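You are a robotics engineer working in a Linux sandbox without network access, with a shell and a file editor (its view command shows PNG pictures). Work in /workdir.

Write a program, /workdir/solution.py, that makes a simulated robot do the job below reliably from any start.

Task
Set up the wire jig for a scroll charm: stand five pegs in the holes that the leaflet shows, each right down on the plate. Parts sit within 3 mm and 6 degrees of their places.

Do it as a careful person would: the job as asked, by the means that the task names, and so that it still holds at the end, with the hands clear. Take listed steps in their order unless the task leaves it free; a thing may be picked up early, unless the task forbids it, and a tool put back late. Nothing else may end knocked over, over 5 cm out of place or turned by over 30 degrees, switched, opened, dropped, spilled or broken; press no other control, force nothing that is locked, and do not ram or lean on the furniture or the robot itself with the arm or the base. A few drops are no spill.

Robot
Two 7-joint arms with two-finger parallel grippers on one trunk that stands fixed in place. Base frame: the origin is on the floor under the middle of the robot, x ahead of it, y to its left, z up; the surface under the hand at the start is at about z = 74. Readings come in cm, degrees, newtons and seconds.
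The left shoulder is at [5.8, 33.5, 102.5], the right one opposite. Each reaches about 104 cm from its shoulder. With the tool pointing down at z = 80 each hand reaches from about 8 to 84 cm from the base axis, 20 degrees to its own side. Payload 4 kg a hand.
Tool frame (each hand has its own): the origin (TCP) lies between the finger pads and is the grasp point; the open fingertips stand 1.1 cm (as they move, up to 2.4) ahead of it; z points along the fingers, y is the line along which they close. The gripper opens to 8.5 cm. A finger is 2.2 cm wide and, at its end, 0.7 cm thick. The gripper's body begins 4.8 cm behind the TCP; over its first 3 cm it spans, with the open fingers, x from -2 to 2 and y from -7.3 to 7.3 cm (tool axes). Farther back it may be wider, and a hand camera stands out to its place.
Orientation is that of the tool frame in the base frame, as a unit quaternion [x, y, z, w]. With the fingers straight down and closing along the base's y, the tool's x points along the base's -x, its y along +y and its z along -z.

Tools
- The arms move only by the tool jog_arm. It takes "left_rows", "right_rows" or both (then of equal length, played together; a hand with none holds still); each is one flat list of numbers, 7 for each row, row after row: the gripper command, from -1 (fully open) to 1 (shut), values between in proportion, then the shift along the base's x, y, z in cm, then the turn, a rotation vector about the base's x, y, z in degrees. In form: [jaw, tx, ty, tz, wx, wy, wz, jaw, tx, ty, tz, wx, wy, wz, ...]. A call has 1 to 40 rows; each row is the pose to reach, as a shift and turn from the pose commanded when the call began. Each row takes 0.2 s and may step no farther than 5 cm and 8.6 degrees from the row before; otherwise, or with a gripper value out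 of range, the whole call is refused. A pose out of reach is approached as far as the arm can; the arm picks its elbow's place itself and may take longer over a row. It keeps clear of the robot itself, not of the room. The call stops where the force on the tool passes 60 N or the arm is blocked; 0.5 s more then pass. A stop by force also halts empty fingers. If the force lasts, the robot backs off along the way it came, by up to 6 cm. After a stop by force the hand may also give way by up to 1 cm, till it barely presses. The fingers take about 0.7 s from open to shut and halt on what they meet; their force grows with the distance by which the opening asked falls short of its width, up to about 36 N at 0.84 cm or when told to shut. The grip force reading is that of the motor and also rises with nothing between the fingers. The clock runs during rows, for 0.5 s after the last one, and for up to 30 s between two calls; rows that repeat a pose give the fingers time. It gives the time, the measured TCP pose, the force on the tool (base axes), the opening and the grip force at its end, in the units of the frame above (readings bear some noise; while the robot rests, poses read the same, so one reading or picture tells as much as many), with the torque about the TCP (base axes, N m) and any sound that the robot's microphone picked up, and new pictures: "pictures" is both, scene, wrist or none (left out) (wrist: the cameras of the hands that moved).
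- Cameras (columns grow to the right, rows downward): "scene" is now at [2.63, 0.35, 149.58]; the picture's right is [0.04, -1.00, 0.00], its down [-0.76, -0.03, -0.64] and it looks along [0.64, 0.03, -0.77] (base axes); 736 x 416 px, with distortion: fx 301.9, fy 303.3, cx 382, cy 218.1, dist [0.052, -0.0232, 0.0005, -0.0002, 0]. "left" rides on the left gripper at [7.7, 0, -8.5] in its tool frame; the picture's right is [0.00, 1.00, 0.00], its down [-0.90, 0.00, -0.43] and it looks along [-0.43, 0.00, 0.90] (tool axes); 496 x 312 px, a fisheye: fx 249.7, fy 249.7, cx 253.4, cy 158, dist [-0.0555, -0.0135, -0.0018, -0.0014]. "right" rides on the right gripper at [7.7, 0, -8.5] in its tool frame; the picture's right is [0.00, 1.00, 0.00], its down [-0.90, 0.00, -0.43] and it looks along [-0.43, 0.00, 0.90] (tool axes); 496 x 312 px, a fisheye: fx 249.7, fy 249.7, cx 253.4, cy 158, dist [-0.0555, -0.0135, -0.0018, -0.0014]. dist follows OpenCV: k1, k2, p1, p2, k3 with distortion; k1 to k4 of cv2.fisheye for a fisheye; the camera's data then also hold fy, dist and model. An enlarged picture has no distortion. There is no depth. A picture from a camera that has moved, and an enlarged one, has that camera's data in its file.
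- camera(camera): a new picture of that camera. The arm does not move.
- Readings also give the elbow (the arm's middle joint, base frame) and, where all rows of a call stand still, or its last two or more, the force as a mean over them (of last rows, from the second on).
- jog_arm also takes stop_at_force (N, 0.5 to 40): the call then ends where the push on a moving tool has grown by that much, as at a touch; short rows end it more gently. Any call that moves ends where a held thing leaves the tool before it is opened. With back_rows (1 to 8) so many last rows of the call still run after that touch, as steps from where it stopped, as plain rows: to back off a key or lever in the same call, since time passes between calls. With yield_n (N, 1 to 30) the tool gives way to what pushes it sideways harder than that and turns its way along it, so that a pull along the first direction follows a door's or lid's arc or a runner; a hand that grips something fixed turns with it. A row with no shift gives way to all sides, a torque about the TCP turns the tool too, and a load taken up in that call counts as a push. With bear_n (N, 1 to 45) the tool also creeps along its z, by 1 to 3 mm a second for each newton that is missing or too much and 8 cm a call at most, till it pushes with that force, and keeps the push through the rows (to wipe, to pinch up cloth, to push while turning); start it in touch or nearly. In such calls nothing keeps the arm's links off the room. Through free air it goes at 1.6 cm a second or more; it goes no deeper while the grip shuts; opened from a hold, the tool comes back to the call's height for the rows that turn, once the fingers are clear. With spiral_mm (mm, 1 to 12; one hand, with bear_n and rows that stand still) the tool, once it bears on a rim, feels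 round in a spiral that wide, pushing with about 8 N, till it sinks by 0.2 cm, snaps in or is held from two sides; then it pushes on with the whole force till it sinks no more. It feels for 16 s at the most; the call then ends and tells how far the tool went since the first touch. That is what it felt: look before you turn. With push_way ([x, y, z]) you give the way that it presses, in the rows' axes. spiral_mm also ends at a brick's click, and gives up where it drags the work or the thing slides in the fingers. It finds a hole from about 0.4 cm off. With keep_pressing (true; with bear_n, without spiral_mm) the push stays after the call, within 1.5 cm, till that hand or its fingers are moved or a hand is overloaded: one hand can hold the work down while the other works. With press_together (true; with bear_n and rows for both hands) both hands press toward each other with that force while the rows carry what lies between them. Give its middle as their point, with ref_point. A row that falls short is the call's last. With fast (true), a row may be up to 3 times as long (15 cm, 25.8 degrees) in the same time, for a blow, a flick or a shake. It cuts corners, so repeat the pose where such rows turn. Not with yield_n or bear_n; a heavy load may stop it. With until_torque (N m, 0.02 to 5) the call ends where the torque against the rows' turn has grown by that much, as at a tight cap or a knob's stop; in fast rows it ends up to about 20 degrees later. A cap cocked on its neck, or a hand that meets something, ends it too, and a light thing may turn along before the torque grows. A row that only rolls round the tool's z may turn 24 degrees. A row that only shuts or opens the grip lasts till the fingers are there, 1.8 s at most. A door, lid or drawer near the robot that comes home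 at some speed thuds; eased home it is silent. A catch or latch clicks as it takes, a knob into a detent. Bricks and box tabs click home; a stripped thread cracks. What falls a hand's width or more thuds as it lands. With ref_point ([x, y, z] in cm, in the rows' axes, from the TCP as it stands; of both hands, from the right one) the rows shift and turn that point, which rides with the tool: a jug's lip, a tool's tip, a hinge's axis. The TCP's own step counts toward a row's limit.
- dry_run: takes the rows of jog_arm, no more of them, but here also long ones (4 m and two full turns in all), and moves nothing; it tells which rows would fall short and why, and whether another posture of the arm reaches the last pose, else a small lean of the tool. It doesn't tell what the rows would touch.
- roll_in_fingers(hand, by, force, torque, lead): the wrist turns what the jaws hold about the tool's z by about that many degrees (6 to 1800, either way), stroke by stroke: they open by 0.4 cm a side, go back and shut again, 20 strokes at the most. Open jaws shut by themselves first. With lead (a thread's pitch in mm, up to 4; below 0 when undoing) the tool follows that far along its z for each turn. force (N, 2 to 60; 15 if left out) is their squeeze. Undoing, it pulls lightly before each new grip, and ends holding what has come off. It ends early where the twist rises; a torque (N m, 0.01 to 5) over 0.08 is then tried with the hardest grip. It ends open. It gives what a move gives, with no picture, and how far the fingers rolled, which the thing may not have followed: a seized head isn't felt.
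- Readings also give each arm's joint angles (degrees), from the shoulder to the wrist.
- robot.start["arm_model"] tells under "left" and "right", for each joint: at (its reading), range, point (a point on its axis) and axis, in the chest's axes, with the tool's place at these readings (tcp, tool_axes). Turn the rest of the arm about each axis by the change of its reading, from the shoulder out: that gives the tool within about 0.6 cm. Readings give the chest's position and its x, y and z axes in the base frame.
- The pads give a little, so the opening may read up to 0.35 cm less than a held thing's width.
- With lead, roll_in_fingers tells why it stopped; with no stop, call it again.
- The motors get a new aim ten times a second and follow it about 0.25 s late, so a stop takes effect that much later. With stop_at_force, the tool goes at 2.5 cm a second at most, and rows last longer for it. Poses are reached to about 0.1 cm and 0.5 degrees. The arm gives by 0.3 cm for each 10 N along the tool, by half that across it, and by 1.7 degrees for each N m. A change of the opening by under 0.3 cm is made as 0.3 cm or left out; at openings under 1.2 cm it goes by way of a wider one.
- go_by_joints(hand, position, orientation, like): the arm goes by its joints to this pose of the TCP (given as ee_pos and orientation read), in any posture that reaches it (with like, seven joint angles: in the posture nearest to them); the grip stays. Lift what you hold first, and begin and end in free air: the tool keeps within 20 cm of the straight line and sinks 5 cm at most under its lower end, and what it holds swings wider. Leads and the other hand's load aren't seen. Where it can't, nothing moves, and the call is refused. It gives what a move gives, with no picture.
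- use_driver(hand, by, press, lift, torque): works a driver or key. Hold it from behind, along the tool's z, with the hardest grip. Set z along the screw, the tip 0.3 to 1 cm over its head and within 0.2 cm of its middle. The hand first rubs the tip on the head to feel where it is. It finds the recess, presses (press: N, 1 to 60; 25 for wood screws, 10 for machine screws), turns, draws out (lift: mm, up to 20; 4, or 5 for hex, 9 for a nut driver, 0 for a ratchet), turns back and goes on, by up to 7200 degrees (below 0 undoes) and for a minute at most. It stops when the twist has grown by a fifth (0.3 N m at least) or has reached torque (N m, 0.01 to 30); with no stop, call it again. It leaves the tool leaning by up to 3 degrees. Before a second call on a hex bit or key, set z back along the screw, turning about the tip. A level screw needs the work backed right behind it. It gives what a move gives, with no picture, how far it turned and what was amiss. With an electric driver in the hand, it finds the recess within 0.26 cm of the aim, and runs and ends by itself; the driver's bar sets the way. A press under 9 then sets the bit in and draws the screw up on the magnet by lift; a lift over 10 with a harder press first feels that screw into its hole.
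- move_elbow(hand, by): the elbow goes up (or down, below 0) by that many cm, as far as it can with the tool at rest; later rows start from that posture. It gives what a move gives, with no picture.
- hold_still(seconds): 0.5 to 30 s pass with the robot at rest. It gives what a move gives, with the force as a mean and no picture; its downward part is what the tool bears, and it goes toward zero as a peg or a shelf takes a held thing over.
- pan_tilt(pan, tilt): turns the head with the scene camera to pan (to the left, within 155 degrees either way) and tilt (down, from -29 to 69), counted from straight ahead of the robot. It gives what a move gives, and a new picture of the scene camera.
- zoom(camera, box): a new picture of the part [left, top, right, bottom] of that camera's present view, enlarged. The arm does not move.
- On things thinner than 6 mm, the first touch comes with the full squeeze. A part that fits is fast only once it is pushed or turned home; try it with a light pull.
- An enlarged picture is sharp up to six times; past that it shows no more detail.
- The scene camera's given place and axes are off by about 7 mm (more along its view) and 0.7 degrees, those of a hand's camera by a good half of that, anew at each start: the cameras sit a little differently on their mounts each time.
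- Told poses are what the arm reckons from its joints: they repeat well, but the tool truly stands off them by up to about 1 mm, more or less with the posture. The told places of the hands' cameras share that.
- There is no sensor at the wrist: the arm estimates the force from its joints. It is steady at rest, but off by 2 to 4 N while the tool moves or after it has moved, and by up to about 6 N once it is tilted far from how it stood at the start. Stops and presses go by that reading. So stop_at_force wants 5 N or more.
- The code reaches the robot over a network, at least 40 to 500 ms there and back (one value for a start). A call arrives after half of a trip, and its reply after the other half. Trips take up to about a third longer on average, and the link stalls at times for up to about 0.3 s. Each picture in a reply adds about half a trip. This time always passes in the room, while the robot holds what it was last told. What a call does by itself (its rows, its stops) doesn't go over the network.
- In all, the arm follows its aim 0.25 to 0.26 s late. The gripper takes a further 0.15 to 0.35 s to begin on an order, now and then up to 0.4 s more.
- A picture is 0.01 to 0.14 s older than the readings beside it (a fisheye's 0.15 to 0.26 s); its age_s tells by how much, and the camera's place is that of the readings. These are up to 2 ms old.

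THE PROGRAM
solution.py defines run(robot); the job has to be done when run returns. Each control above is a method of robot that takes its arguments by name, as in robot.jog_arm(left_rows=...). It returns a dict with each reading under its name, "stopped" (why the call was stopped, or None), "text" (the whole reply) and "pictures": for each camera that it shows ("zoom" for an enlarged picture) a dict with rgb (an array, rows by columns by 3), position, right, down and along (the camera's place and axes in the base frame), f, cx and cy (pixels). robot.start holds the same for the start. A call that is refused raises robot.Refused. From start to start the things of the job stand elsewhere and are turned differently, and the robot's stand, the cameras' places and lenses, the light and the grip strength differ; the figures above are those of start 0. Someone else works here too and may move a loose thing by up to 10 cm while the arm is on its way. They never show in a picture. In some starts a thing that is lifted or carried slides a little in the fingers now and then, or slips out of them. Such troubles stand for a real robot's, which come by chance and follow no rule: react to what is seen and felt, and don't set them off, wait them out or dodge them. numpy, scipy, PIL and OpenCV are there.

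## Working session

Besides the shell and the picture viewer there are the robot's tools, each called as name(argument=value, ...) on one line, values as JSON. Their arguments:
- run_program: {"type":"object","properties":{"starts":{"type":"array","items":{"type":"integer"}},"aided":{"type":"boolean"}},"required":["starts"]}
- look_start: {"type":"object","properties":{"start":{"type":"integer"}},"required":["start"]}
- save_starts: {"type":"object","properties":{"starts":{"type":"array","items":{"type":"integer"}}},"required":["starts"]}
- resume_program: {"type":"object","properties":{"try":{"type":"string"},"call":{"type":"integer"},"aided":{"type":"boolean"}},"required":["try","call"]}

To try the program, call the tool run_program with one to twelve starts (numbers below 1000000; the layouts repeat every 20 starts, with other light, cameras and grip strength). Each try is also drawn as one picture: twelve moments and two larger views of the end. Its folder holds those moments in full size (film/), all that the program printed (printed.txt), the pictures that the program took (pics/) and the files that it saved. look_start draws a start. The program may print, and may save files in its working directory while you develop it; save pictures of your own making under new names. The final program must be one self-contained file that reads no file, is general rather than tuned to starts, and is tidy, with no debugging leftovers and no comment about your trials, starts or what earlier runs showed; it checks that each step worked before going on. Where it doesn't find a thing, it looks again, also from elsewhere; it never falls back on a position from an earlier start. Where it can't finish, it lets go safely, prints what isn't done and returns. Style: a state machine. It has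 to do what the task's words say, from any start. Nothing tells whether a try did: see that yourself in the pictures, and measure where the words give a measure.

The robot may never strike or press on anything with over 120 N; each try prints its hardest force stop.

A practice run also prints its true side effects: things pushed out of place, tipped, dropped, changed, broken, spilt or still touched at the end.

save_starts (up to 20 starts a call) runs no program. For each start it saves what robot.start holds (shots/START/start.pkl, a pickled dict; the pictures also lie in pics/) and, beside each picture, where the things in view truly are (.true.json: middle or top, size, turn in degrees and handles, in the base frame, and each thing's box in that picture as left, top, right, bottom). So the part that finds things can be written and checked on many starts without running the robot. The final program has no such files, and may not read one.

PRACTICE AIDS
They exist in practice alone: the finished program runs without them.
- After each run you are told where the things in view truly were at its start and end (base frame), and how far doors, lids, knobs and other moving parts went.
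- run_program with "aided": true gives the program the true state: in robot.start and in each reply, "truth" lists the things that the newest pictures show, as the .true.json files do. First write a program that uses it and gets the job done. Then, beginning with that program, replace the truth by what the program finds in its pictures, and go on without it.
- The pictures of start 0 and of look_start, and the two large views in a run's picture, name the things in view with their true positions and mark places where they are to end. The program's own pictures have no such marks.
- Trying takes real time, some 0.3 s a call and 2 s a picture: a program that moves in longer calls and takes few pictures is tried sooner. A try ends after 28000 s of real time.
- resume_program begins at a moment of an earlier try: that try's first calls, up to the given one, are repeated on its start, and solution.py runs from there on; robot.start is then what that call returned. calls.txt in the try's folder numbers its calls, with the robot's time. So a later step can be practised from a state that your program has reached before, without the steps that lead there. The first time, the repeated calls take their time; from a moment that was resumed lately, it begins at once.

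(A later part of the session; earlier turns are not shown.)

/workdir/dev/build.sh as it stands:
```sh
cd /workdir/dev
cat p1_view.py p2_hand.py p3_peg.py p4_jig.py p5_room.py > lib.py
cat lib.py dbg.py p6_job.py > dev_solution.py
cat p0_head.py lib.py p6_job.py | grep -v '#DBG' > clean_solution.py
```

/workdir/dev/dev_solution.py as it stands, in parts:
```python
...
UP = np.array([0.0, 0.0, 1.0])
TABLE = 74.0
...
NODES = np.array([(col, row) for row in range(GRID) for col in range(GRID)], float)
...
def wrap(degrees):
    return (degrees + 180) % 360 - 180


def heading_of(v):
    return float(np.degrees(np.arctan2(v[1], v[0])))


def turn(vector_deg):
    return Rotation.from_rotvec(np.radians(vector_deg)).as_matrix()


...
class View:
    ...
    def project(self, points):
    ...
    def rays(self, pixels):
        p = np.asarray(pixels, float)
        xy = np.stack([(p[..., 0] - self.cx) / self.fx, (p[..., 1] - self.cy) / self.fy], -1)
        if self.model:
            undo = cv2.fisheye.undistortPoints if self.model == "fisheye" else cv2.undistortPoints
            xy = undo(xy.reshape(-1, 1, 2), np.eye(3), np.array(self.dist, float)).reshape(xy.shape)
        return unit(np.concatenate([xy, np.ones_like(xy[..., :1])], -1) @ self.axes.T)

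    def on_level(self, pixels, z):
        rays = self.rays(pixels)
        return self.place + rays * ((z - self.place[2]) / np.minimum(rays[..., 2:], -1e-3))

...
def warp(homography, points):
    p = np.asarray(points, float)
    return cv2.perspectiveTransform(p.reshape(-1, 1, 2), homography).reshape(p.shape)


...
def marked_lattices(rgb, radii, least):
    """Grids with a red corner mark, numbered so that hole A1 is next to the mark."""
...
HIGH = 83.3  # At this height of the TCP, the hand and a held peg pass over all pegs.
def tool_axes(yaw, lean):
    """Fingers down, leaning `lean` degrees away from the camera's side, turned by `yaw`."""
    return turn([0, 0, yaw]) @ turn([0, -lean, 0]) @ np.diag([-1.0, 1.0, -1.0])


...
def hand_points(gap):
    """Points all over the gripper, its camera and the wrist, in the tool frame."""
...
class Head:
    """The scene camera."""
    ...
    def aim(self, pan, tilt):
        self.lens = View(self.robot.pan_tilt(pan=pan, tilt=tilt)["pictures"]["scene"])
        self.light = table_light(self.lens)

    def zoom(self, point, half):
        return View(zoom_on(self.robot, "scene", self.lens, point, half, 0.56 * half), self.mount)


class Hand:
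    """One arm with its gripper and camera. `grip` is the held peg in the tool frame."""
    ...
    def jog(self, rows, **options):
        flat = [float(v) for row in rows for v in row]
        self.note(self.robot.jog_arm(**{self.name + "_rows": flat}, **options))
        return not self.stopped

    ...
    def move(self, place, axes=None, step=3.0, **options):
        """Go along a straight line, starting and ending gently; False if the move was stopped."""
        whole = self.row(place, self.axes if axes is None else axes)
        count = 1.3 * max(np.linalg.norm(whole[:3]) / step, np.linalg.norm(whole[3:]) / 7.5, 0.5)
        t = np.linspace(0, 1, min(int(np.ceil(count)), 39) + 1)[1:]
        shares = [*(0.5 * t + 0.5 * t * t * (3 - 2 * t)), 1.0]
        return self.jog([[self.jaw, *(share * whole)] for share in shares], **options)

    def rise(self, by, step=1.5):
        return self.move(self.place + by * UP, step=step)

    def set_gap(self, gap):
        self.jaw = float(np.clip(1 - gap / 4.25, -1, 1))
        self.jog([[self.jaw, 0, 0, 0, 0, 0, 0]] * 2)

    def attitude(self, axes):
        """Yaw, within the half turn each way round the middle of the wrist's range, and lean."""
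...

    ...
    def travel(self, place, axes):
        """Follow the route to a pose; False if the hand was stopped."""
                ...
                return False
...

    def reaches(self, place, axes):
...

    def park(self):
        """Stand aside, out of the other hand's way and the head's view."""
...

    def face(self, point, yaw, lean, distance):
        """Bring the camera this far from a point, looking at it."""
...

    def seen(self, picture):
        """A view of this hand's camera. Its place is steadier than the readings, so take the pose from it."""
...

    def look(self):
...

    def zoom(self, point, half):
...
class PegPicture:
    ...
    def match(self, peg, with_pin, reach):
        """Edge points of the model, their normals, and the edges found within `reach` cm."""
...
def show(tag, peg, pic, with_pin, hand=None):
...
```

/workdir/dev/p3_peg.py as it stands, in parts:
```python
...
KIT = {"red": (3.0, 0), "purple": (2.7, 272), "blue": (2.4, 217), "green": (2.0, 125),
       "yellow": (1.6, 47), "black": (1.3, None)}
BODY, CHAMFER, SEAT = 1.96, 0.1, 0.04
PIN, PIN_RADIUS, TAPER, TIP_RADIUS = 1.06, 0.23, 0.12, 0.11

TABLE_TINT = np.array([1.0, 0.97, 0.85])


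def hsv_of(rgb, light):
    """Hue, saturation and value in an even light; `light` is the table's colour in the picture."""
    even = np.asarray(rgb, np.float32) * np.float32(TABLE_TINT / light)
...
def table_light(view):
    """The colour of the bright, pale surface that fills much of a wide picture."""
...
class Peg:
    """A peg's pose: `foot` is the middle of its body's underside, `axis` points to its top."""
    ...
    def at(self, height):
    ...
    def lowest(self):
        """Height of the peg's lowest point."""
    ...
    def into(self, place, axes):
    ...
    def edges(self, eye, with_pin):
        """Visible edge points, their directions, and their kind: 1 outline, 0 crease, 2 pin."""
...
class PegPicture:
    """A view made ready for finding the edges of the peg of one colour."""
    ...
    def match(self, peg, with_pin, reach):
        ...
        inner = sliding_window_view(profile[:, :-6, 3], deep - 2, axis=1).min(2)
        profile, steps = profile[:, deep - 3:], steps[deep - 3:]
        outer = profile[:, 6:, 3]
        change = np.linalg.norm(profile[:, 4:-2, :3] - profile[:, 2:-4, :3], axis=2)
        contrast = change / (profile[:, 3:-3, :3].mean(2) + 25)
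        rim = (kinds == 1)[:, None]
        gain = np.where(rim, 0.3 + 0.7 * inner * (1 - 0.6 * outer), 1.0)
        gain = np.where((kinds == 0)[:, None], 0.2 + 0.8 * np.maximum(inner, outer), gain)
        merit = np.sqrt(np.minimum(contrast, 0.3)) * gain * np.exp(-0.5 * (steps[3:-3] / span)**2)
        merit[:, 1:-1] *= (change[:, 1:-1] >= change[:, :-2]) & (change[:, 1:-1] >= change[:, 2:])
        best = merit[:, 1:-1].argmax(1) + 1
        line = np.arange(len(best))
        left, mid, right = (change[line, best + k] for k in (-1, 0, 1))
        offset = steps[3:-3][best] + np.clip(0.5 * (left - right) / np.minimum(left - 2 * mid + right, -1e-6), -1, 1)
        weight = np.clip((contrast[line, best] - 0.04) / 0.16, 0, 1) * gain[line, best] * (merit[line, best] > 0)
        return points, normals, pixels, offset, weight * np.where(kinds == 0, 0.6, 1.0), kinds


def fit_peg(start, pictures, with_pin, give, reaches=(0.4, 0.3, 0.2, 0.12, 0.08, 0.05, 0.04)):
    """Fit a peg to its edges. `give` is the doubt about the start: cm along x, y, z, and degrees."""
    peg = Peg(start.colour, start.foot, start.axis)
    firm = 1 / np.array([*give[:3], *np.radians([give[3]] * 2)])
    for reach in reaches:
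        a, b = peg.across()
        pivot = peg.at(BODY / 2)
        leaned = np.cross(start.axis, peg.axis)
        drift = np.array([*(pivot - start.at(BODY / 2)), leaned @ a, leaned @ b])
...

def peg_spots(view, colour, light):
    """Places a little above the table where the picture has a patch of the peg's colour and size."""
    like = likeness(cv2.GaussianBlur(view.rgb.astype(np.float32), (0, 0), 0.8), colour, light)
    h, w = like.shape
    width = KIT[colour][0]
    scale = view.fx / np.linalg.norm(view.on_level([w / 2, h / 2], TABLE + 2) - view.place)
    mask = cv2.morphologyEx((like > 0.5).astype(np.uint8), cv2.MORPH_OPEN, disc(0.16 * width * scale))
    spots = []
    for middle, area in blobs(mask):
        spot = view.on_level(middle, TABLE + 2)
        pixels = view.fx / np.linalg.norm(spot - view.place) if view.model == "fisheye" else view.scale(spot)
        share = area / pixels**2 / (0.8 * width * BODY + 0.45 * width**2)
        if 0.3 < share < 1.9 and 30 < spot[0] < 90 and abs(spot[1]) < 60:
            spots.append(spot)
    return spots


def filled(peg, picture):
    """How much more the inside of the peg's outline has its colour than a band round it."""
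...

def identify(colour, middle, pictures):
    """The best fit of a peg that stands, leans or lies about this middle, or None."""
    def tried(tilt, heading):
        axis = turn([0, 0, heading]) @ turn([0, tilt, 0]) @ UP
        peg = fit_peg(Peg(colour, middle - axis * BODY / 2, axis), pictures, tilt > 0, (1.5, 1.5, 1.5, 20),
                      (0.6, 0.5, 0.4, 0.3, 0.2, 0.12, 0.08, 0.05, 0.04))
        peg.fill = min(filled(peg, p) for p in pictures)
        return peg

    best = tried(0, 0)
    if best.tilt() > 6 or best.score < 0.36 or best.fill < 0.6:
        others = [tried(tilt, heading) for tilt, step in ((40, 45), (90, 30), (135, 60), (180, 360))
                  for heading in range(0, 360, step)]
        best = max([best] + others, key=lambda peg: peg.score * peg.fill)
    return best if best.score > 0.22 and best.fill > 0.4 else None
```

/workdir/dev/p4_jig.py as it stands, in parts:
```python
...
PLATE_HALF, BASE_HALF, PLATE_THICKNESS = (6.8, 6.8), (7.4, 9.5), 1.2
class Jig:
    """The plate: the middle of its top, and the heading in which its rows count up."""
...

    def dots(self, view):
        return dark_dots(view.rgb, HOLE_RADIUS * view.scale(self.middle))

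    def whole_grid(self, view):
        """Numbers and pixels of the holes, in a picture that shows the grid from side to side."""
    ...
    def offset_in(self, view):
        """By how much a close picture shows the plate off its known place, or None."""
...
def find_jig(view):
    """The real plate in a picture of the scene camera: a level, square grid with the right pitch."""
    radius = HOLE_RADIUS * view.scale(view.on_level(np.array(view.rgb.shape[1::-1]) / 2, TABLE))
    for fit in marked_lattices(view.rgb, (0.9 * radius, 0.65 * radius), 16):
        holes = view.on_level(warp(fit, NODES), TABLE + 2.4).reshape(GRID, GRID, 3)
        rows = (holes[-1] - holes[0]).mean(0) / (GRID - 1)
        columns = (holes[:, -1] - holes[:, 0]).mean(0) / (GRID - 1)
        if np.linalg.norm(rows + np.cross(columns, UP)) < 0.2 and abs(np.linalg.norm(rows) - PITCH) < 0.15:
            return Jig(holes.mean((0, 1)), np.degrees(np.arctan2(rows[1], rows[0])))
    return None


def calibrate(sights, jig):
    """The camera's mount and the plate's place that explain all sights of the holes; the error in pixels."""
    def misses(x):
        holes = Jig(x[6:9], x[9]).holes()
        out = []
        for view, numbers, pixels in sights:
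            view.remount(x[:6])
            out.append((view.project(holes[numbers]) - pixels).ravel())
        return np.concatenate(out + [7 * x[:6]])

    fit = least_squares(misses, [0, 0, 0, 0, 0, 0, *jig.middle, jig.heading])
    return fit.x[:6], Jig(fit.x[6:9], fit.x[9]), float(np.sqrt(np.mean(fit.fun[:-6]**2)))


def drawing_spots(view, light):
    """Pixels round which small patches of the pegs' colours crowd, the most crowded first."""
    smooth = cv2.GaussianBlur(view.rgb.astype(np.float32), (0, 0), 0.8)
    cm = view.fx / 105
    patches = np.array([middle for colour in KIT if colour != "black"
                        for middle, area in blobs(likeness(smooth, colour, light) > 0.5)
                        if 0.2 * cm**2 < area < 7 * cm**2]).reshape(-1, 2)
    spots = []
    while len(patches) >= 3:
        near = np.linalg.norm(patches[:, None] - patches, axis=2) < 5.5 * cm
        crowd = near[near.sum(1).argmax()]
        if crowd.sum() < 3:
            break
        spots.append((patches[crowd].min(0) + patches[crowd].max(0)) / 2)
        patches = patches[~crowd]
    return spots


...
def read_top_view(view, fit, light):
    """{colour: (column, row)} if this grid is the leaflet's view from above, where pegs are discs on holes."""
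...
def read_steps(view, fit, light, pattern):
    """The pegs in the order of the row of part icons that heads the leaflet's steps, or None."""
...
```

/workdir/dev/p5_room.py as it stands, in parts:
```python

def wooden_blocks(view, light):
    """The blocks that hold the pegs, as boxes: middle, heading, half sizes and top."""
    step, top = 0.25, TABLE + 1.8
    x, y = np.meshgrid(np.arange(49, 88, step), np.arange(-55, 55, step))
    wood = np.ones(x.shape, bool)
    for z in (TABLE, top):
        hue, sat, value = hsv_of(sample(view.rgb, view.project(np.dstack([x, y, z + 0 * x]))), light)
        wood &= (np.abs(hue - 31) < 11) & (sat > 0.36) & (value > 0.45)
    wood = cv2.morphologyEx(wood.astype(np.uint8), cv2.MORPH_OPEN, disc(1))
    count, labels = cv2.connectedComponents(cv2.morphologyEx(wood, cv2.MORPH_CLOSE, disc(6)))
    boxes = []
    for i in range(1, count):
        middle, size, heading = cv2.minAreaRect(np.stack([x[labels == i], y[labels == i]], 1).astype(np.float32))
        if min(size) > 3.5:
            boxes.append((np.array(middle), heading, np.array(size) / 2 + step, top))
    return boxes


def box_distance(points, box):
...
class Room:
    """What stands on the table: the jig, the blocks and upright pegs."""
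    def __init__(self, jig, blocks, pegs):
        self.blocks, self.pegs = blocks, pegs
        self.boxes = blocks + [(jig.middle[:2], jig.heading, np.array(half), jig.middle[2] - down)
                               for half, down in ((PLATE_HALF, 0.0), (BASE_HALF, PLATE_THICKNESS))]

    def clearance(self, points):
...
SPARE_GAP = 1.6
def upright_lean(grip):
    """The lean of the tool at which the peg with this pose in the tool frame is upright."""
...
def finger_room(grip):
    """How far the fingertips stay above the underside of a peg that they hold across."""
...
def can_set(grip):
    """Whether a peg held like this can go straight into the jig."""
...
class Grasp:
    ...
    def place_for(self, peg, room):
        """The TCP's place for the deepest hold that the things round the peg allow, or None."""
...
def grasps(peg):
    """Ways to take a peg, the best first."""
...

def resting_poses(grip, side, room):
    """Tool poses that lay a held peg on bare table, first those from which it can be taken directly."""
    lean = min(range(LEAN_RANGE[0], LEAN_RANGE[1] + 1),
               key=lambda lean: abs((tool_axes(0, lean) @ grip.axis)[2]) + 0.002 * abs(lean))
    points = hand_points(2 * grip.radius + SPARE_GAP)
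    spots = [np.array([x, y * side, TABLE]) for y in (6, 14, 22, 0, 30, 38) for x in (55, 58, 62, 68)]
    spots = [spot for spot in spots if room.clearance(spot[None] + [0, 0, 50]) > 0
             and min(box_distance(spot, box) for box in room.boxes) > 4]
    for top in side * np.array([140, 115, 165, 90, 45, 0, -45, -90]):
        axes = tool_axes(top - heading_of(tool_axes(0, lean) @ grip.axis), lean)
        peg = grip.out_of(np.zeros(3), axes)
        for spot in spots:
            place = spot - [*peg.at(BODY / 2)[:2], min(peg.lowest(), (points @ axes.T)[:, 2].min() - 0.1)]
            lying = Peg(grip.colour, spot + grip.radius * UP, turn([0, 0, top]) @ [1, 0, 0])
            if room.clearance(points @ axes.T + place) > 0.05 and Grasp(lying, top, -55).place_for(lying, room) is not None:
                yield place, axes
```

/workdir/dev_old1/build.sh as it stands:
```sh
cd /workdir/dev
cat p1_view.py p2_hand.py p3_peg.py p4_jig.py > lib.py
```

```bash
cd /workdir/dev
python3 - <<'E'
p='/workdir/dev/p4_jig.py'; s=open(p).read()
s=s.replace('''    def dots(self, view):''','''    def boxes(self):
        """The plate and the base under it: middle, heading, half sizes and top."""
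        return [(self.middle[:2], self.heading, np.array(half), self.middle[2] - down)
                for half, down in ((PLATE_HALF, 0.0), (BASE_HALF, PLATE_THICKNESS))]

    def dots(self, view):''')
s=s.replace('''def calibrate(sights, jig):
    """The camera's mount and the plate's place that explain all sights of the holes; the error in pixels."""
''','''def calibrate(sights, jig, firm=0.0):
    """The camera's mount and the plate's place that explain all sights of the holes; the error in pixels."""
    start = np.array([0, 0, 0, 0, 0, 0, *jig.middle, jig.heading])

''')
s=s.replace('''        return np.concatenate(out + [7 * x[:6]])

    fit = least_squares(misses, [0, 0, 0, 0, 0, 0, *jig.middle, jig.heading])
    return fit.x[:6], Jig(fit.x[6:9], fit.x[9]), float(np.sqrt(np.mean(fit.fun[:-6]**2)))''','''        return np.concatenate(out + [(x - start) * np.repeat([1 if firm else 7, firm], [6, 4])])

    fit = least_squares(misses, start)
    return fit.x[:6], Jig(fit.x[6:9], fit.x[9]), float(np.sqrt(np.mean(fit.fun[:-10]**2)))''')
s=s.replace('''def drawing_spots(view, light):''','''def drawing_spots(view, light, distance):''').replace("cm = view.fx / 105","cm = view.fx / distance")
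s=s.replace('''The real plate in a picture of the scene camera: a level''','''The real plate in a picture: a level''')
s=s.replace("np.degrees(np.arctan2(rows[1], rows[0]))","heading_of(rows)")
s+='''

def read_leaflet(camera, point):
    """The hole of each peg, in the order of the leaflet's steps, and whether that order could be read."""
    wide = camera.zoom(point, 42)
    distance = np.linalg.norm(point - wide.place)
    for pixel in sorted(drawing_spots(wide, camera.light, distance), key=lambda p: wide.rays(p)[2])[:4]:
        close = camera.zoom(wide.place + distance * wide.rays(pixel), 20)
        for fit in marked_lattices(close.rgb, np.array([0.15, 0.21]) * close.fx / distance, 15):
            pattern = read_top_view(close, fit, camera.light)
            if pattern:
                whole = cv2.findHomography(NODES, wide.project(close.place + close.rays(warp(fit, NODES))))[0]
                order = read_steps(wide, whole, camera.light, pattern)
                return {colour: pattern[colour] for colour in order or pattern}, bool(order)
    return {}, False
'''
open(p,'w').write(s)
p='/workdir/dev/p5_room.py'; s=open(p).read()
s=s.replace("def wooden_blocks(view, light):","def wooden_blocks(view, light, jig):")
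s=s.replace("    wood = np.ones(x.shape, bool)\n","    wood = box_distance(np.dstack([x, y, 0 * x]), jig.boxes()[1]) > 0.4\n")
s=s.replace('''        self.blocks, self.pegs = blocks, pegs
        self.boxes = blocks + [(jig.middle[:2], jig.heading, np.array(half), jig.middle[2] - down)
                               for half, down in ((PLATE_HALF, 0.0), (BASE_HALF, PLATE_THICKNESS))]
''','''        self.boxes, self.pegs = blocks + jig.boxes(), pegs
''')
s=s.replace('''    points = hand_points(2 * grip.radius + SPARE_GAP)
    spots = [np.array([x, y * side, TABLE]) for y in (6, 14, 22, 0, 30, 38) for x in (55, 58, 62, 68)]
    spots = [spot for spot in spots if room.clearance(spot[None] + [0, 0, 50]) > 0
             and min(box_distance(spot, box) for box in room.boxes) > 4]''','''    points = hand_points(gap + SPARE_GAP)
    spots = [np.array([x, y * side, TABLE]) for y in (6, 14, 22, 0, 30, 38) for x in (56, 59, 63, 68)]
    spots = [spot for spot in spots if min(box_distance(spot, box) for box in room.boxes) > 3.5]''')
s=s.replace("def resting_poses(grip, side, room):","def resting_poses(grip, gap, side, room):")
open(p,'w').write(s)
p='/workdir/dev/p3_peg.py'; s=open(p).read()
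old=s[s.index('def identify'):]
new='''def best_fit(starts, picture, with_pin, give, reaches):
    """The best of the fits from several starts, by its edges and its colour."""
    fits = [fit_peg(start, [picture], with_pin, give, reaches) for start in starts]
    for peg in fits:
        peg.fill = filled(peg, picture)
    return max(fits, key=merit)


def merit(peg):
    return peg.score * peg.fill


def credible(peg):
    return peg.score > 0.22 and peg.fill > 0.4


def identify(colour, middle, picture):
    """The best fit of a peg that stands, leans or lies about this middle."""
    def tried(tilt, step):
        axes = [turn([0, 0, heading]) @ turn([0, tilt, 0]) @ UP for heading in range(0, 360, step)]
        return best_fit([Peg(colour, middle - axis * BODY / 2, axis) for axis in axes], picture, tilt > 0,
                        (1.5, 1.5, 1.5, 20), (0.6, 0.5, *COARSE))

    upright = tried(0, 360)
    if upright.tilt() < 6 and upright.score > 0.36 and upright.fill > 0.6:
        return upright
    return max(upright, tried(40, 45), tried(90, 30), tried(135, 60), tried(180, 360), key=merit)
'''
s=s.replace(old,new)
s=s.replace("def fit_peg(start, pictures, with_pin, give, reaches=(0.4, 0.3, 0.2, 0.12, 0.08, 0.05, 0.04)):","def fit_peg(start, pictures, with_pin, give, reaches):")
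s=s.replace('''TABLE_TINT = np.array([1.0, 0.97, 0.85])
''','''TABLE_TINT = np.array([1.0, 0.97, 0.85])

# How far, in cm, the rounds of a fit search for edges.
COARSE, FINE = (0.4, 0.3, 0.2, 0.12, 0.08, 0.05, 0.04), (0.15, 0.1, 0.06, 0.04, 0.04)
''').replace('''0.12, 0.11

TABLE_TINT''','''0.12, 0.11
TABLE_TINT''')
s=s.replace("merit = np.sqrt","worth = np.sqrt").replace("merit[","worth[")
open(p,'w').write(s)
E
cat > p6_job.py <<'E'


WORK_AREA, BEHIND = np.array([66.0, 0.0, TABLE]), np.array([88.0, 0.0, TABLE + 11])
HEAD_POSES = ((0, 45), (0, 36), (14, 42), (-14, 42))
ATTEMPTS = 9


class Job:
    """The state machine: each state is a method that returns the next one."""

    def __init__(self, robot):
        self.robot = robot
        self.head = Head(robot)
        self.hands = [Hand(robot, "left"), Hand(robot, "right")]
        self.hand = self.hands[0]
        self.holes = {}
        self.standing = set()
        self.attempts = dict.fromkeys(KIT, 0)
        self.last_seen = {}
        self.room = None

    def take(self, hand):
        """Work with this hand, the other one standing aside."""
        for other in self.hands:
            if other is not hand:
                other.park()
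        self.hand = hand or self.hand
        return hand

    def outlooks(self, point, lean):
        """Cameras that look at a point, one after the other: the head in several poses, then the hands."""
        self.take(None)
        for pan, tilt in HEAD_POSES:
            self.head.aim(pan, tilt)
            yield self.head
        for hand in self.hands:
            self.take(hand).face(point, -10 * hand.side, lean, 45)
            hand.light = table_light(hand.look())
            yield hand

    def hole(self, colour):
        return self.hand.jig.holes(self.holes[colour])

    # States

    def locate_jig(self):
        for camera in self.outlooks(WORK_AREA, 15):
            for half in (45, 30):
                self.jig = find_jig(camera.zoom(WORK_AREA, half))
                if self.jig:
                    return self.read_leaflet
        print("The jig was not found.")
        return self.finish

    def read_leaflet(self):
        for camera in self.outlooks(BEHIND, 40):
            holes, ordered = read_leaflet(camera, BEHIND)
            self.holes = holes or self.holes
            if ordered:
                break
        print(self.holes, ordered)  #DBG
        if not self.holes:
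            print("The leaflet could not be read.")
        return self.calibrate if self.holes else self.finish

    def calibrate(self):
        """See the holes from several sides, which tells where each camera sits and where the plate is."""
        for hand in self.hands:
            self.take(hand)
            sights = []
            for yaw, lean, distance in ((25, 20, 24), (0, 5, 24), (-30, 20, 24), (0, 33, 20),
                                        (12, 12, 28), (-15, 25, 28), (0, 18, 20)):
                hand.face(self.jig.middle, -yaw * hand.side, lean, distance)
                if not sights:
                    hand.light = table_light(hand.look())
                view = hand.zoom(self.jig.middle, 7.5)
                grid = self.jig.whole_grid(view)
                sights += [(view, *grid)] if grid else []
                if len(sights) >= 4:
                    mount, jig, error = calibrate(sights, self.jig)
                    print(hand.name, len(sights), mount, jig.middle, f'{jig.heading:.2f} {error:.2f}')  #DBG
                    if error < 2:
                        hand.mount, hand.jig, self.jig = mount, jig, jig
                        break
            if not hand.jig:
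                print(f"The {hand.name} hand's camera does not make out the jig's holes.")
                return self.finish
        self.take(None)
        self.head.aim(*HEAD_POSES[0])
        view = self.head.zoom(self.jig.middle, 25)
        grid = self.jig.whole_grid(view)
        if grid:
            self.head.mount = calibrate([(view, *grid)], self.jig, firm=300)[0]
        return self.next_peg

    def next_peg(self):
        to_do = [c for c in self.holes if c not in self.standing and self.attempts[c] < ATTEMPTS]
        if not to_do:
            return self.finish
        self.colour = to_do[0]
        self.attempts[self.colour] += 1
        print('==', self.colour, self.attempts[self.colour])  #DBG
        return self.survey

    def survey(self):
        """See with the head where the blocks and the other pegs stand, and where this peg may be."""
        self.take(None)
        view, light = self.head.zoom(WORK_AREA, 45), self.head.light
        blocks = wooden_blocks(view, light, self.jig)

        def off_blocks(spot):
            return min([box_distance(spot - 2 * UP, box) for box in blocks], default=np.inf)

        pegs = [Peg(colour, self.hole(colour)) for colour in self.standing]
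        for colour in set(KIT) - self.standing - {self.colour}:
            spots = peg_spots(view, colour, light, TABLE + 2.8)
            pegs += [Peg(colour, spot - UP) for spot in spots if off_blocks(spot) < 1]
        self.room = Room(self.jig, blocks, pegs)
        last = self.last_seen.get(self.colour)
        spots = peg_spots(view, self.colour, light, TABLE + 2)
        spots.sort(key=off_blocks if last is None else lambda spot: np.linalg.norm(spot - last))
        print('   blocks', [b[0].round(1).tolist() for b in blocks], 'spots', [s[:2].round(1).tolist() for s in spots])  #DBG
        self.places = spots[:3] + [last] * (last is not None)
        self.places += [np.array([x, y, TABLE + 1]) for y in (0, 16, -16, 32, -32) for x in (57, 72)]
        return self.search

    def search(self):
        """Look for the peg with a hand's camera, at the likeliest places first, then all over the table."""
        if not self.places:
            print(f"The {self.colour} peg is not to be seen.")
            self.attempts[self.colour] += ATTEMPTS // 3
            return self.next_peg
        place = self.places.pop(0)
        place = np.array([min(place[0], 80), *place[1:]])
        hand = self.take(self.hands[int(place[1] < 0)])
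        hand.face(place, 0, 15, 22)
        spots = peg_spots(hand.look(), self.colour, hand.light, TABLE + 2)
        for spot in sorted(spots, key=lambda spot: np.linalg.norm(spot - place))[:3]:
            if np.linalg.norm(spot - place) > 14:
                break
            picture = hand.picture(self.colour, spot, 3.8)
            peg = identify(self.colour, spot, picture)
            show('seen', peg, picture, peg.tilt() > 8)  #DBG
            if credible(peg) and TABLE - 0.8 < peg.lowest() < self.jig.middle[2] + BODY + 0.8:
                self.peg, self.pictures = peg, [picture]
                self.last_seen[self.colour] = peg.at(BODY / 2)
                return self.approach
        return self.search

    def approach(self):
        """Choose a grasp that is free and in reach, and bring the open fingers over the peg."""
        hands = sorted(self.hands, key=lambda hand: hand is not self.hand)
        for grasp in grasps(self.peg):
            place = grasp.place_for(self.peg, self.room)
            hand = place is not None and next((h for h in hands if h.reaches(place, grasp.axes)), None)
            if hand:
                print(f'   grasp {hand.name} yaw {wrap(grasp.yaw):.0f} lean {grasp.lean:.0f} direct {grasp.direct} endwise {grasp.endwise}', place)  #DBG
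                self.grasp = grasp
                self.take(hand).jaw = 1 - (grasp.width + SPARE_GAP) / 4.25
                return self.descend if hand.travel(place + 3.5 * UP, grasp.axes) else self.back_off
        print(f"The {self.colour} peg lies where neither hand can take it.")
        self.attempts[self.colour] += ATTEMPTS // 3
        return self.next_peg

    def descend(self):
        """Check from close by that the peg is still there, and lower the fingers round it."""
        hand, with_pin = self.hand, self.peg.tilt() > 8
        picture = hand.picture(self.colour, self.peg.at(0.8), 3.2)
        near = best_fit([self.peg], picture, with_pin, (1, 1, 1, 8), COARSE)
        show('near', near, picture, with_pin)  #DBG
        if not credible(near) or np.linalg.norm(near.foot - self.peg.foot) > 1:
            return self.back_off
        self.peg = fit_peg(near, self.pictures + [picture], with_pin, (1, 1, 1, 8), COARSE[2:])
        place = self.grasp.place_for(self.peg, self.room)
        if place is None:
            return self.back_off
        if not hand.move(place, self.grasp.axes, step=0.5, stop_at_force=8):
            if hand.place[2] > place[2] + 0.4:
                return self.back_off
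            hand.rise(0.15)
        return self.close

    def close(self):
        hand, with_pin = self.hand, self.peg.tilt() > 8
        picture = hand.picture(self.colour, self.peg.at(0.8), 2.8)
        peg = best_fit([self.peg], picture, with_pin, (0.3, 0.3, 0.3, 5), COARSE[2:])
        show('between', peg, picture, with_pin, hand)  #DBG
        if not credible(peg):
            return self.back_off
        hand.set_gap(0)
        if not -0.5 < hand.gap - self.grasp.width < 0.2:
            hand.set_gap(self.grasp.width + SPARE_GAP)
            return self.back_off
        hand.grip = peg.into(hand.place, hand.axes)
        hand.grip.foot[1] -= hand.grip.at((BODY - PIN * self.grasp.endwise) / 2)[1]
        return self.lift

    def lift(self):
        self.hand.rise(1.5, step=0.6)
        if not self.holding():
            return self.lost
        self.hand.rise(HIGH - self.hand.place[2])
        self.misses = 0
        return self.carry if self.track() else self.lost

    def holding(self):
        return self.hand.gap > self.grasp.width - 0.6

    def track(self):
        """Measure how the peg sits in the fingers now; False if it has left them."""
        hand = self.hand
        if not self.holding():
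            return False
        picture = hand.picture(self.colour, hand.held().at(0.7), 2.7)
        held, give = hand.held(), (0.5, 0.5, 0.5, 10)
        peg = best_fit([held], picture, True, give, FINE)
        if peg.score < 0.5 or np.linalg.norm(peg.at(-PIN) - held.at(-PIN)) > 0.08:
            print(f'   multi-start: score {peg.score:.2f} moved', peg.at(-PIN) - held.at(-PIN))  #DBG
            slid = [Peg(self.colour, held.at(BODY / 2) + hand.axes @ [x, 0, z] - axis * BODY / 2, axis)
                    for axis in (turn(hand.axes[:, 1] * angle) @ held.axis for angle in (0, -25, 25))
                    for x, z in ((0, 0), (0, 0.5), (0.5, 0.3), (-0.5, 0.3))]
            peg = max(peg, best_fit(slid, picture, True, (1, 1, 1, 20), COARSE), key=merit)
        if not credible(peg):
            peg = max(peg, identify(self.colour, held.at(BODY / 2), picture), key=merit)
        show('held', peg, picture, True, hand)  #DBG
        if credible(peg):
            hand.grip = peg.into(hand.place, hand.axes)
        self.last_seen[self.colour] = hand.held().at(BODY / 2)
        return True

    def carry(self):
        """Bring the peg upright over its hole, by a yaw at which the fingers keep clear of the other pegs."""
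        hand, hole = self.hand, self.hole(self.colour)
        if not can_set(hand.grip):
            return self.lay_down
        points = np.concatenate([hand_points(self.grasp.width + spare) for spare in (0, 1.2)])
        room = Room(hand.jig, [], self.room.pegs)
        for margin in (0.3, 0.1):
            for yaw in sorted(range(-90, 91, 15), key=abs):
                axes = tool_axes(yaw, upright_lean(hand.grip))
                place = hole - axes @ hand.grip.foot
                raised = points @ axes.T + place + max(0.35 - finger_room(hand.grip), 0) * UP
                if room.clearance(raised) > margin and hand.reaches(place, axes):
                    print(f'   set yaw {yaw} lean {upright_lean(hand.grip):.0f} room {finger_room(hand.grip):.2f} clear {room.clearance(raised):.2f}')  #DBG
                    hand.travel(np.array([*place[:2], max(HIGH, place[2] + PIN + BODY + 0.5)]), axes)
                    return self.align if self.track() else self.lost
        return self.lay_down

    def align(self):
        """Bring the pin's tip just over the hole, measuring both with the same camera."""
        hand, hole = self.hand, self.hole(self.colour)
        self.offset = np.zeros(3)
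        for step in range(7):
            held = hand.held()
            if held.tilt() > 4 or not can_set(hand.grip):
                hand.rise(max(HIGH - hand.place[2], 0))
                self.misses += 1
                return self.carry if self.misses < 6 else self.lay_down
            miss = hole + self.offset + 0.3 * UP - held.at(-PIN)
            print('   offset', self.offset, 'miss', miss)  #DBG
            if step and np.linalg.norm(miss[:2]) < 0.03 + 0.005 * step:
                break
            if np.linalg.norm(miss[:2]) > 0.25 and miss[2] < -1:
                hand.move(hand.place + miss * [1, 1, 0])
                miss = miss * UP
            hand.move(hand.place + miss, step=1.0)
            offset = hand.jig.offset_in(hand.zoom(hole, 6))
            self.offset = self.offset if offset is None else offset
            if not self.track():
                return self.lost
        return self.insert

    def insert(self):
        """Lower the peg until it touches; from the second miss on, feel for the hole."""
        hand = self.hand
        plate = hand.jig.middle[2] + self.offset[2]
        if self.misses >= 2:
            hand.jog([[hand.jaw, 0, 0, 0, 0, 0, 0]] * 2, bear_n=8, spiral_mm=3, push_way=[0, 0, -1])
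        else:
            hand.move(hand.place + (plate - 0.3 - hand.held().foot[2]) * UP, step=0.15, stop_at_force=7)
        if not self.track():
            return self.lost
        print('   INSERT', hand.held().foot - self.hole(self.colour) - self.offset)  #DBG
        if hand.held().foot[2] - plate < 0.6:
            return self.release
        self.misses += 1
        hand.rise(0.8)
        if not self.track():
            return self.lost
        return self.align if self.misses < 6 else self.lay_down

    def release(self):
        self.let_go(1.2)
        self.standing.add(self.colour)
        return self.inspect

    def let_go(self, spare):
        self.last_seen[self.colour] = self.hand.held().at(BODY / 2)
        self.hand.set_gap(self.grasp.width + spare)
        self.hand.grip = None
        self.hand.rise(max(HIGH - self.hand.place[2], 0))

    def inspect(self):
        """Check that every peg that has been set stands in its hole, down on the plate."""
        hand = self.hand
        hand.face(hand.jig.middle, 0, 15, 22)
        plate = hand.zoom(hand.jig.middle, 7.5)
        offset = hand.jig.offset_in(plate)
        for colour in [colour for colour in self.holes if colour in self.standing]:
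            hole = self.hole(colour) + (0 if offset is None else offset)
            if not (seated(colour, hole, PegPicture(plate, colour, hand.light))
                    or seated(colour, hole, hand.picture(colour, hole + UP, 3))):
                self.standing.remove(colour)
                self.last_seen[colour] = hole
        return self.next_peg

    def lay_down(self):
        """Lay the peg on bare table, from where it can be taken with a better grip."""
        hand = self.hand
        hand.rise(max(HIGH - hand.place[2], 0))
        for place, axes in resting_poses(hand.grip, self.grasp.width, hand.side, self.room):
            if hand.reaches(place, axes):
                print('   lay down', place, hand.attitude(axes))  #DBG
                hand.travel(place + 1.5 * UP, axes)
                if not self.holding():
                    return self.lost
                hand.move(place - 0.15 * UP, step=0.3, stop_at_force=6)
                break
        self.let_go(SPARE_GAP)
        return self.next_peg

    def lost(self):
        print('   LOST', self.hand.held().foot)  #DBG
        self.last_seen[self.colour] = self.hand.held().at(BODY / 2)
        self.hand.grip = None
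        self.hand.rise(max(HIGH - self.hand.place[2], 0))
        return self.next_peg

    def back_off(self):
        print('   BACK OFF')  #DBG
        self.hand.rise(max(HIGH - self.hand.place[2], 0))
        return self.next_peg

    def finish(self):
        self.take(None)
        missing = [colour for colour in self.holes if colour not in self.standing]
        if missing or not self.holes:
            print("Not done: pegs not standing in the jig:", ", ".join(missing) or "all five")
        else:
            print("All five pegs stand in their holes.")


def run(robot):
    state = Job(robot).locate_jig
    while state:
        state = state()
E
python3 - <<'E'
p='/workdir/dev/p3_peg.py'; s=open(p).read()
s=s.replace('''def peg_spots(view, colour, light):
    """Places a little above the table where the picture has a patch of the peg's colour and size."""''','''def peg_spots(view, colour, light, level):
    """Places at this height where the picture has a patch of the peg's colour and size."""''')
s=s.replace("view.on_level([w / 2, h / 2], TABLE + 2)","view.on_level([w / 2, h / 2], level)").replace("view.on_level(middle, TABLE + 2)","view.on_level(middle, level)")
s+='''

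def seated(colour, hole, picture):
    """Whether the picture shows the peg standing in this hole, down on the plate."""
    starts = [Peg(colour, hole + height * UP) for height in (SEAT, 0.35, 0.7, PIN)]
    peg = best_fit(starts, picture, False, (0.03, 0.03, 0.5, 1.5), FINE)
    off = peg.foot - hole
    print(f'   seated? {colour}', off, f'tilt {peg.tilt():.1f} score {peg.score:.2f} fill {peg.fill:.2f}')  #DBG
    return credible(peg) and np.linalg.norm(off[:2]) < 0.15 and abs(off[2]) < 0.2 and peg.tilt() < 4
'''
open(p,'w').write(s)
E
bash build.sh; cp dev_solution.py ../solution.py; python3 -c "import dev_solution"; python3 -m pyflakes dev_solution.py 2>&1 | head
```

```text
python3.13: No module named pyflakes
```

run_program(starts=[0], aided=true)

```text
start 0: the program ran to its end; ended at 319 s after 190 calls; force stops 0; side effects: none; picture: runs/010_start0/film.png
truly, at the start (base frame, cm): red jig peg middle [61.6, -32.8, 76.3], turned -107.0 degrees; blue jig peg middle [65.8, 25.7, 76.3], turned -120.0 degrees; green jig peg middle [65.1, -21.3, 76.3], turned -107.0 degrees; yellow jig peg middle [68.8, 30.9, 76.3], turned -120.0 degrees; black jig peg middle [62.8, 20.5, 76.3], turned -120.0 degrees; purple jig peg middle [63.3, -27.0, 76.3], turned -107.0 degrees; peg block middle [63.3, -27.0, 74.9], turned -107.0 degrees; peg block middle [65.8, 25.7, 74.9], turned -120.0 degrees
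truly, at the end (base frame, cm): red jig peg middle [67.8, 2.2, 76.9], turned -107.0 degrees; blue jig peg middle [70.0, -2.2, 76.9], turned -120.0 degrees; green jig peg middle [72.2, 2.2, 76.9], turned -106.0 degrees; yellow jig peg middle [65.6, -4.4, 76.9], turned -119.0 degrees; black jig peg middle [74.4, -2.2, 76.9], turned -119.0 degrees; purple jig peg middle [63.3, -27.0, 76.3], turned -107.0 degrees; peg block middle [63.3, -27.0, 74.9], turned -107.0 degrees; peg block middle [65.8, 25.6, 74.9], turned -120.0 degrees
 -0.2 gap 1.6
   offset [-0.079  0.051 -0.077] miss [-0.052  0.019 -0.034]
   #34 held yellow [65.61  -4.422 77.705] ax [ 0.002 -0.006  1.   ] score 0.63 fill 0.75 | in hand [ 0.794 -0.038  2.956] lean 25.2 roll -0.1 gap 1.6
   offset [0.01  0.027 0.01 ] miss [ 0.032 -0.003  0.044]
   multi-start: score 0.44 moved [ 0.008 -0.001  0.003]
   #35 held yellow [65.628 -4.454 76.447] ax [-0.003 -0.004  1.   ] score 0.45 fill 0.69 | in hand [ 0.789 -0.038  2.956] lean 25.0 roll -0.1 gap 1.6
   INSERT [-0.012 -0.035  0.058]
   seated? blue [0.004 0.008 0.035] tilt 0.1 score 0.65 fill 0.95
   seated? red [ 0.    -0.003  0.029] tilt 0.1 score 0.69 fill 0.97
   seated? black [ 0.004 -0.018  0.044] tilt 0.1 score 0.64 fill 0.91
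   seated? yellow [-0.004 -0.024  0.05 ] tilt 0.2 score 0.64 fill 0.95
== green 1
   blocks [[63.5, -26.9], [65.7, 25.6]] spots [[66.0, -21.4]]
   #36 seen green [ 65.034 -21.232  75.987] ax [0.006 0.001 1.   ] score 0.44 fill 0.91
   grasp right yaw 0 lean 25 direct True endwise False [ 64.468 -21.23   78.931]
   #37 near green [ 65.022 -21.252  76.013] ax [ 0.003 -0.     1.   ] score 0.44 fill 0.92
   #38 between green [ 65.057 -21.232  75.994] ax [0.001 0.    1.   ] score 0.44 fill 0.80 | in hand [ 0.677 -0.044  2.963] lean 25.0 roll -0.0 gap 3.6
   #39 held green [ 65.028 -21.232  80.368] ax [ 0.002 -0.005  1.   ] score 0.56 fill 0.70 | in hand [ 0.7   -0.003  2.986] lean 25.1 roll -0.4 gap 2.0
   set yaw 0 lean 25 room 0.39 clear 0.39
   #40 held green [72.177  2.228 80.313] ax [-0.003 -0.004  1.   ] score 0.57 fill 0.72 | in hand [ 0.701 -0.005  2.978] lean 25.0 roll -0.3 gap 2.0
   offset [0. 0. 0.] miss [-0.034 -0.005 -2.441]
   #41 held green [72.139  2.226 77.895] ax [-0.004 -0.005  1.   ] score 0.56 fill 0.70 | in hand [ 0.697 -0.003  2.983] lean 25.0 roll -0.4 gap 2.0
   offset [-0.012 -0.014  0.05 ] miss [-0.009 -0.019  0.028]
   multi-start: score 0.31 moved [-0.01   0.001  0.002]
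   #42 held green [72.223  2.219 76.559] ax [-0.004 -0.005  1.   ] score 0.31 fill 0.49 | in hand [ 0.68  -0.002  3.004] lean 25.0 roll -0.4 gap 2.0
   INSERT [ 0.089  0.007 -0.004]
   seated? blue [0.005 0.009 0.03 ] tilt 0.1 score 0.63 fill 0.93
   seated? red [ 0.001 -0.     0.032] tilt 0.0 score 0.67 fill 0.97
   seated? black [ 0.005 -0.015  0.031] tilt 0.1 score 0.58 fill 0.81
   seated? yellow [-0.006 -0.022  0.052] tilt 0.0 score 0.62 fill 0.95
   seated? green [0.006 0.008 0.05 ] tilt 0.1 score 0.66 fill 0.91
All five pegs stand in their holes.
```

```bash
cd /workdir/dev
cat > dbg.py <<'E'


import builtins, time
np.set_printoptions(precision=2, suppress=True, linewidth=200)
_n = [0]
_log = open('log.txt', 'w')
_state = {'t': 0, 'calls': 0, 'truth': {}}
def print(*a):
    builtins.print(f"[{_state['calls']}|{_state['t']:.0f}]", *a, file=_log, flush=True)
    if not str(a[0]).startswith((' ', '=', '{', 'left', 'right')): builtins.print(*a)
class Spy:
    def __init__(self, robot):
        self.r = robot; self.start = robot.start; self.Refused = robot.Refused
        self.see(robot.start)
    def see(self, reply):
        _state['t'] = reply.get('t', _state['t'])
        tr = reply.get('truth') or []
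        if isinstance(tr, dict): tr = tr.get('things', [])
        for t in tr:
            if 'centre' not in t: continue
            key = t['name'] + ('L' if 'block' in t['name'] and t['centre'][1] > 0 else '')
            old = _state['truth'].get(key)
            if old and 'peg' in key and 'jig' not in key and np.abs(np.subtract(old['centre'], t['centre'])).max() > 0.25:
                print('   TRUTH moved', key, old['centre'], t['centre'], old['yaw'], t['yaw'])
            _state['truth'][key] = t
        if reply.get('sound'): print('   SOUND', reply['sound'])
        return reply
    def __getattr__(self, name):
        f = getattr(self.r, name)
        def call(**k):
            _state['calls'] += 1
            return self.see(f(**k))
        return call
def show(tag, peg, pic, with_pin, hand=None):
    _n[0] += 1
    extra = ''
    if hand:
        ax = peg.axis @ hand.axes
        extra = f' | hand {(peg.foot - hand.place) @ hand.axes} lean {np.degrees(np.arctan2(-ax[0], -ax[2])):.1f} gap {hand.gap}'
    t = _state['truth'].get(peg.colour + ' jig peg')
    if t: extra += f" | err {peg.at((BODY - PIN) / 2) - t['centre']} tilt {t['tilt']}"
    print(f'   #{_n[0]} {tag} {peg.colour} {peg.foot} tilt {peg.tilt():.0f} hd {heading_of(peg.axis):.0f} s {peg.score:.2f} f {filled(peg, pic):.2f}{extra}')
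    im = (255 * (pic.view.rgb / 255.) ** 0.7).astype(np.uint8)
    m = pic.match(peg, with_pin, 0.05)
    if m is not None:
        for p, o, w in zip(m[2], m[3], m[4]):
            cv2.circle(im, tuple(int(round(v * 16)) for v in p), 20, (0, 255, 0) if abs(o) < 1.2 and w > 0.2 else (255, 0, 255), -1, cv2.LINE_AA, 4)
    cv2.putText(im, f'{_n[0]} {tag}', (4, 22), 0, 0.8, (255, 255, 0), 2)
    cv2.imwrite(f'fit_{_n[0]:03d}.jpg', im[..., ::-1])
E
python3 - <<'E'
p='/workdir/dev/p6_job.py'; s=open(p).read()
s=s.replace('''def run(robot):
''','''def run(robot):
    robot = Spy(robot)  #DBG
''')
open(p,'w').write(s)
E
bash build.sh; cp dev_solution.py ../solution.py
```

```text
(no output)
```

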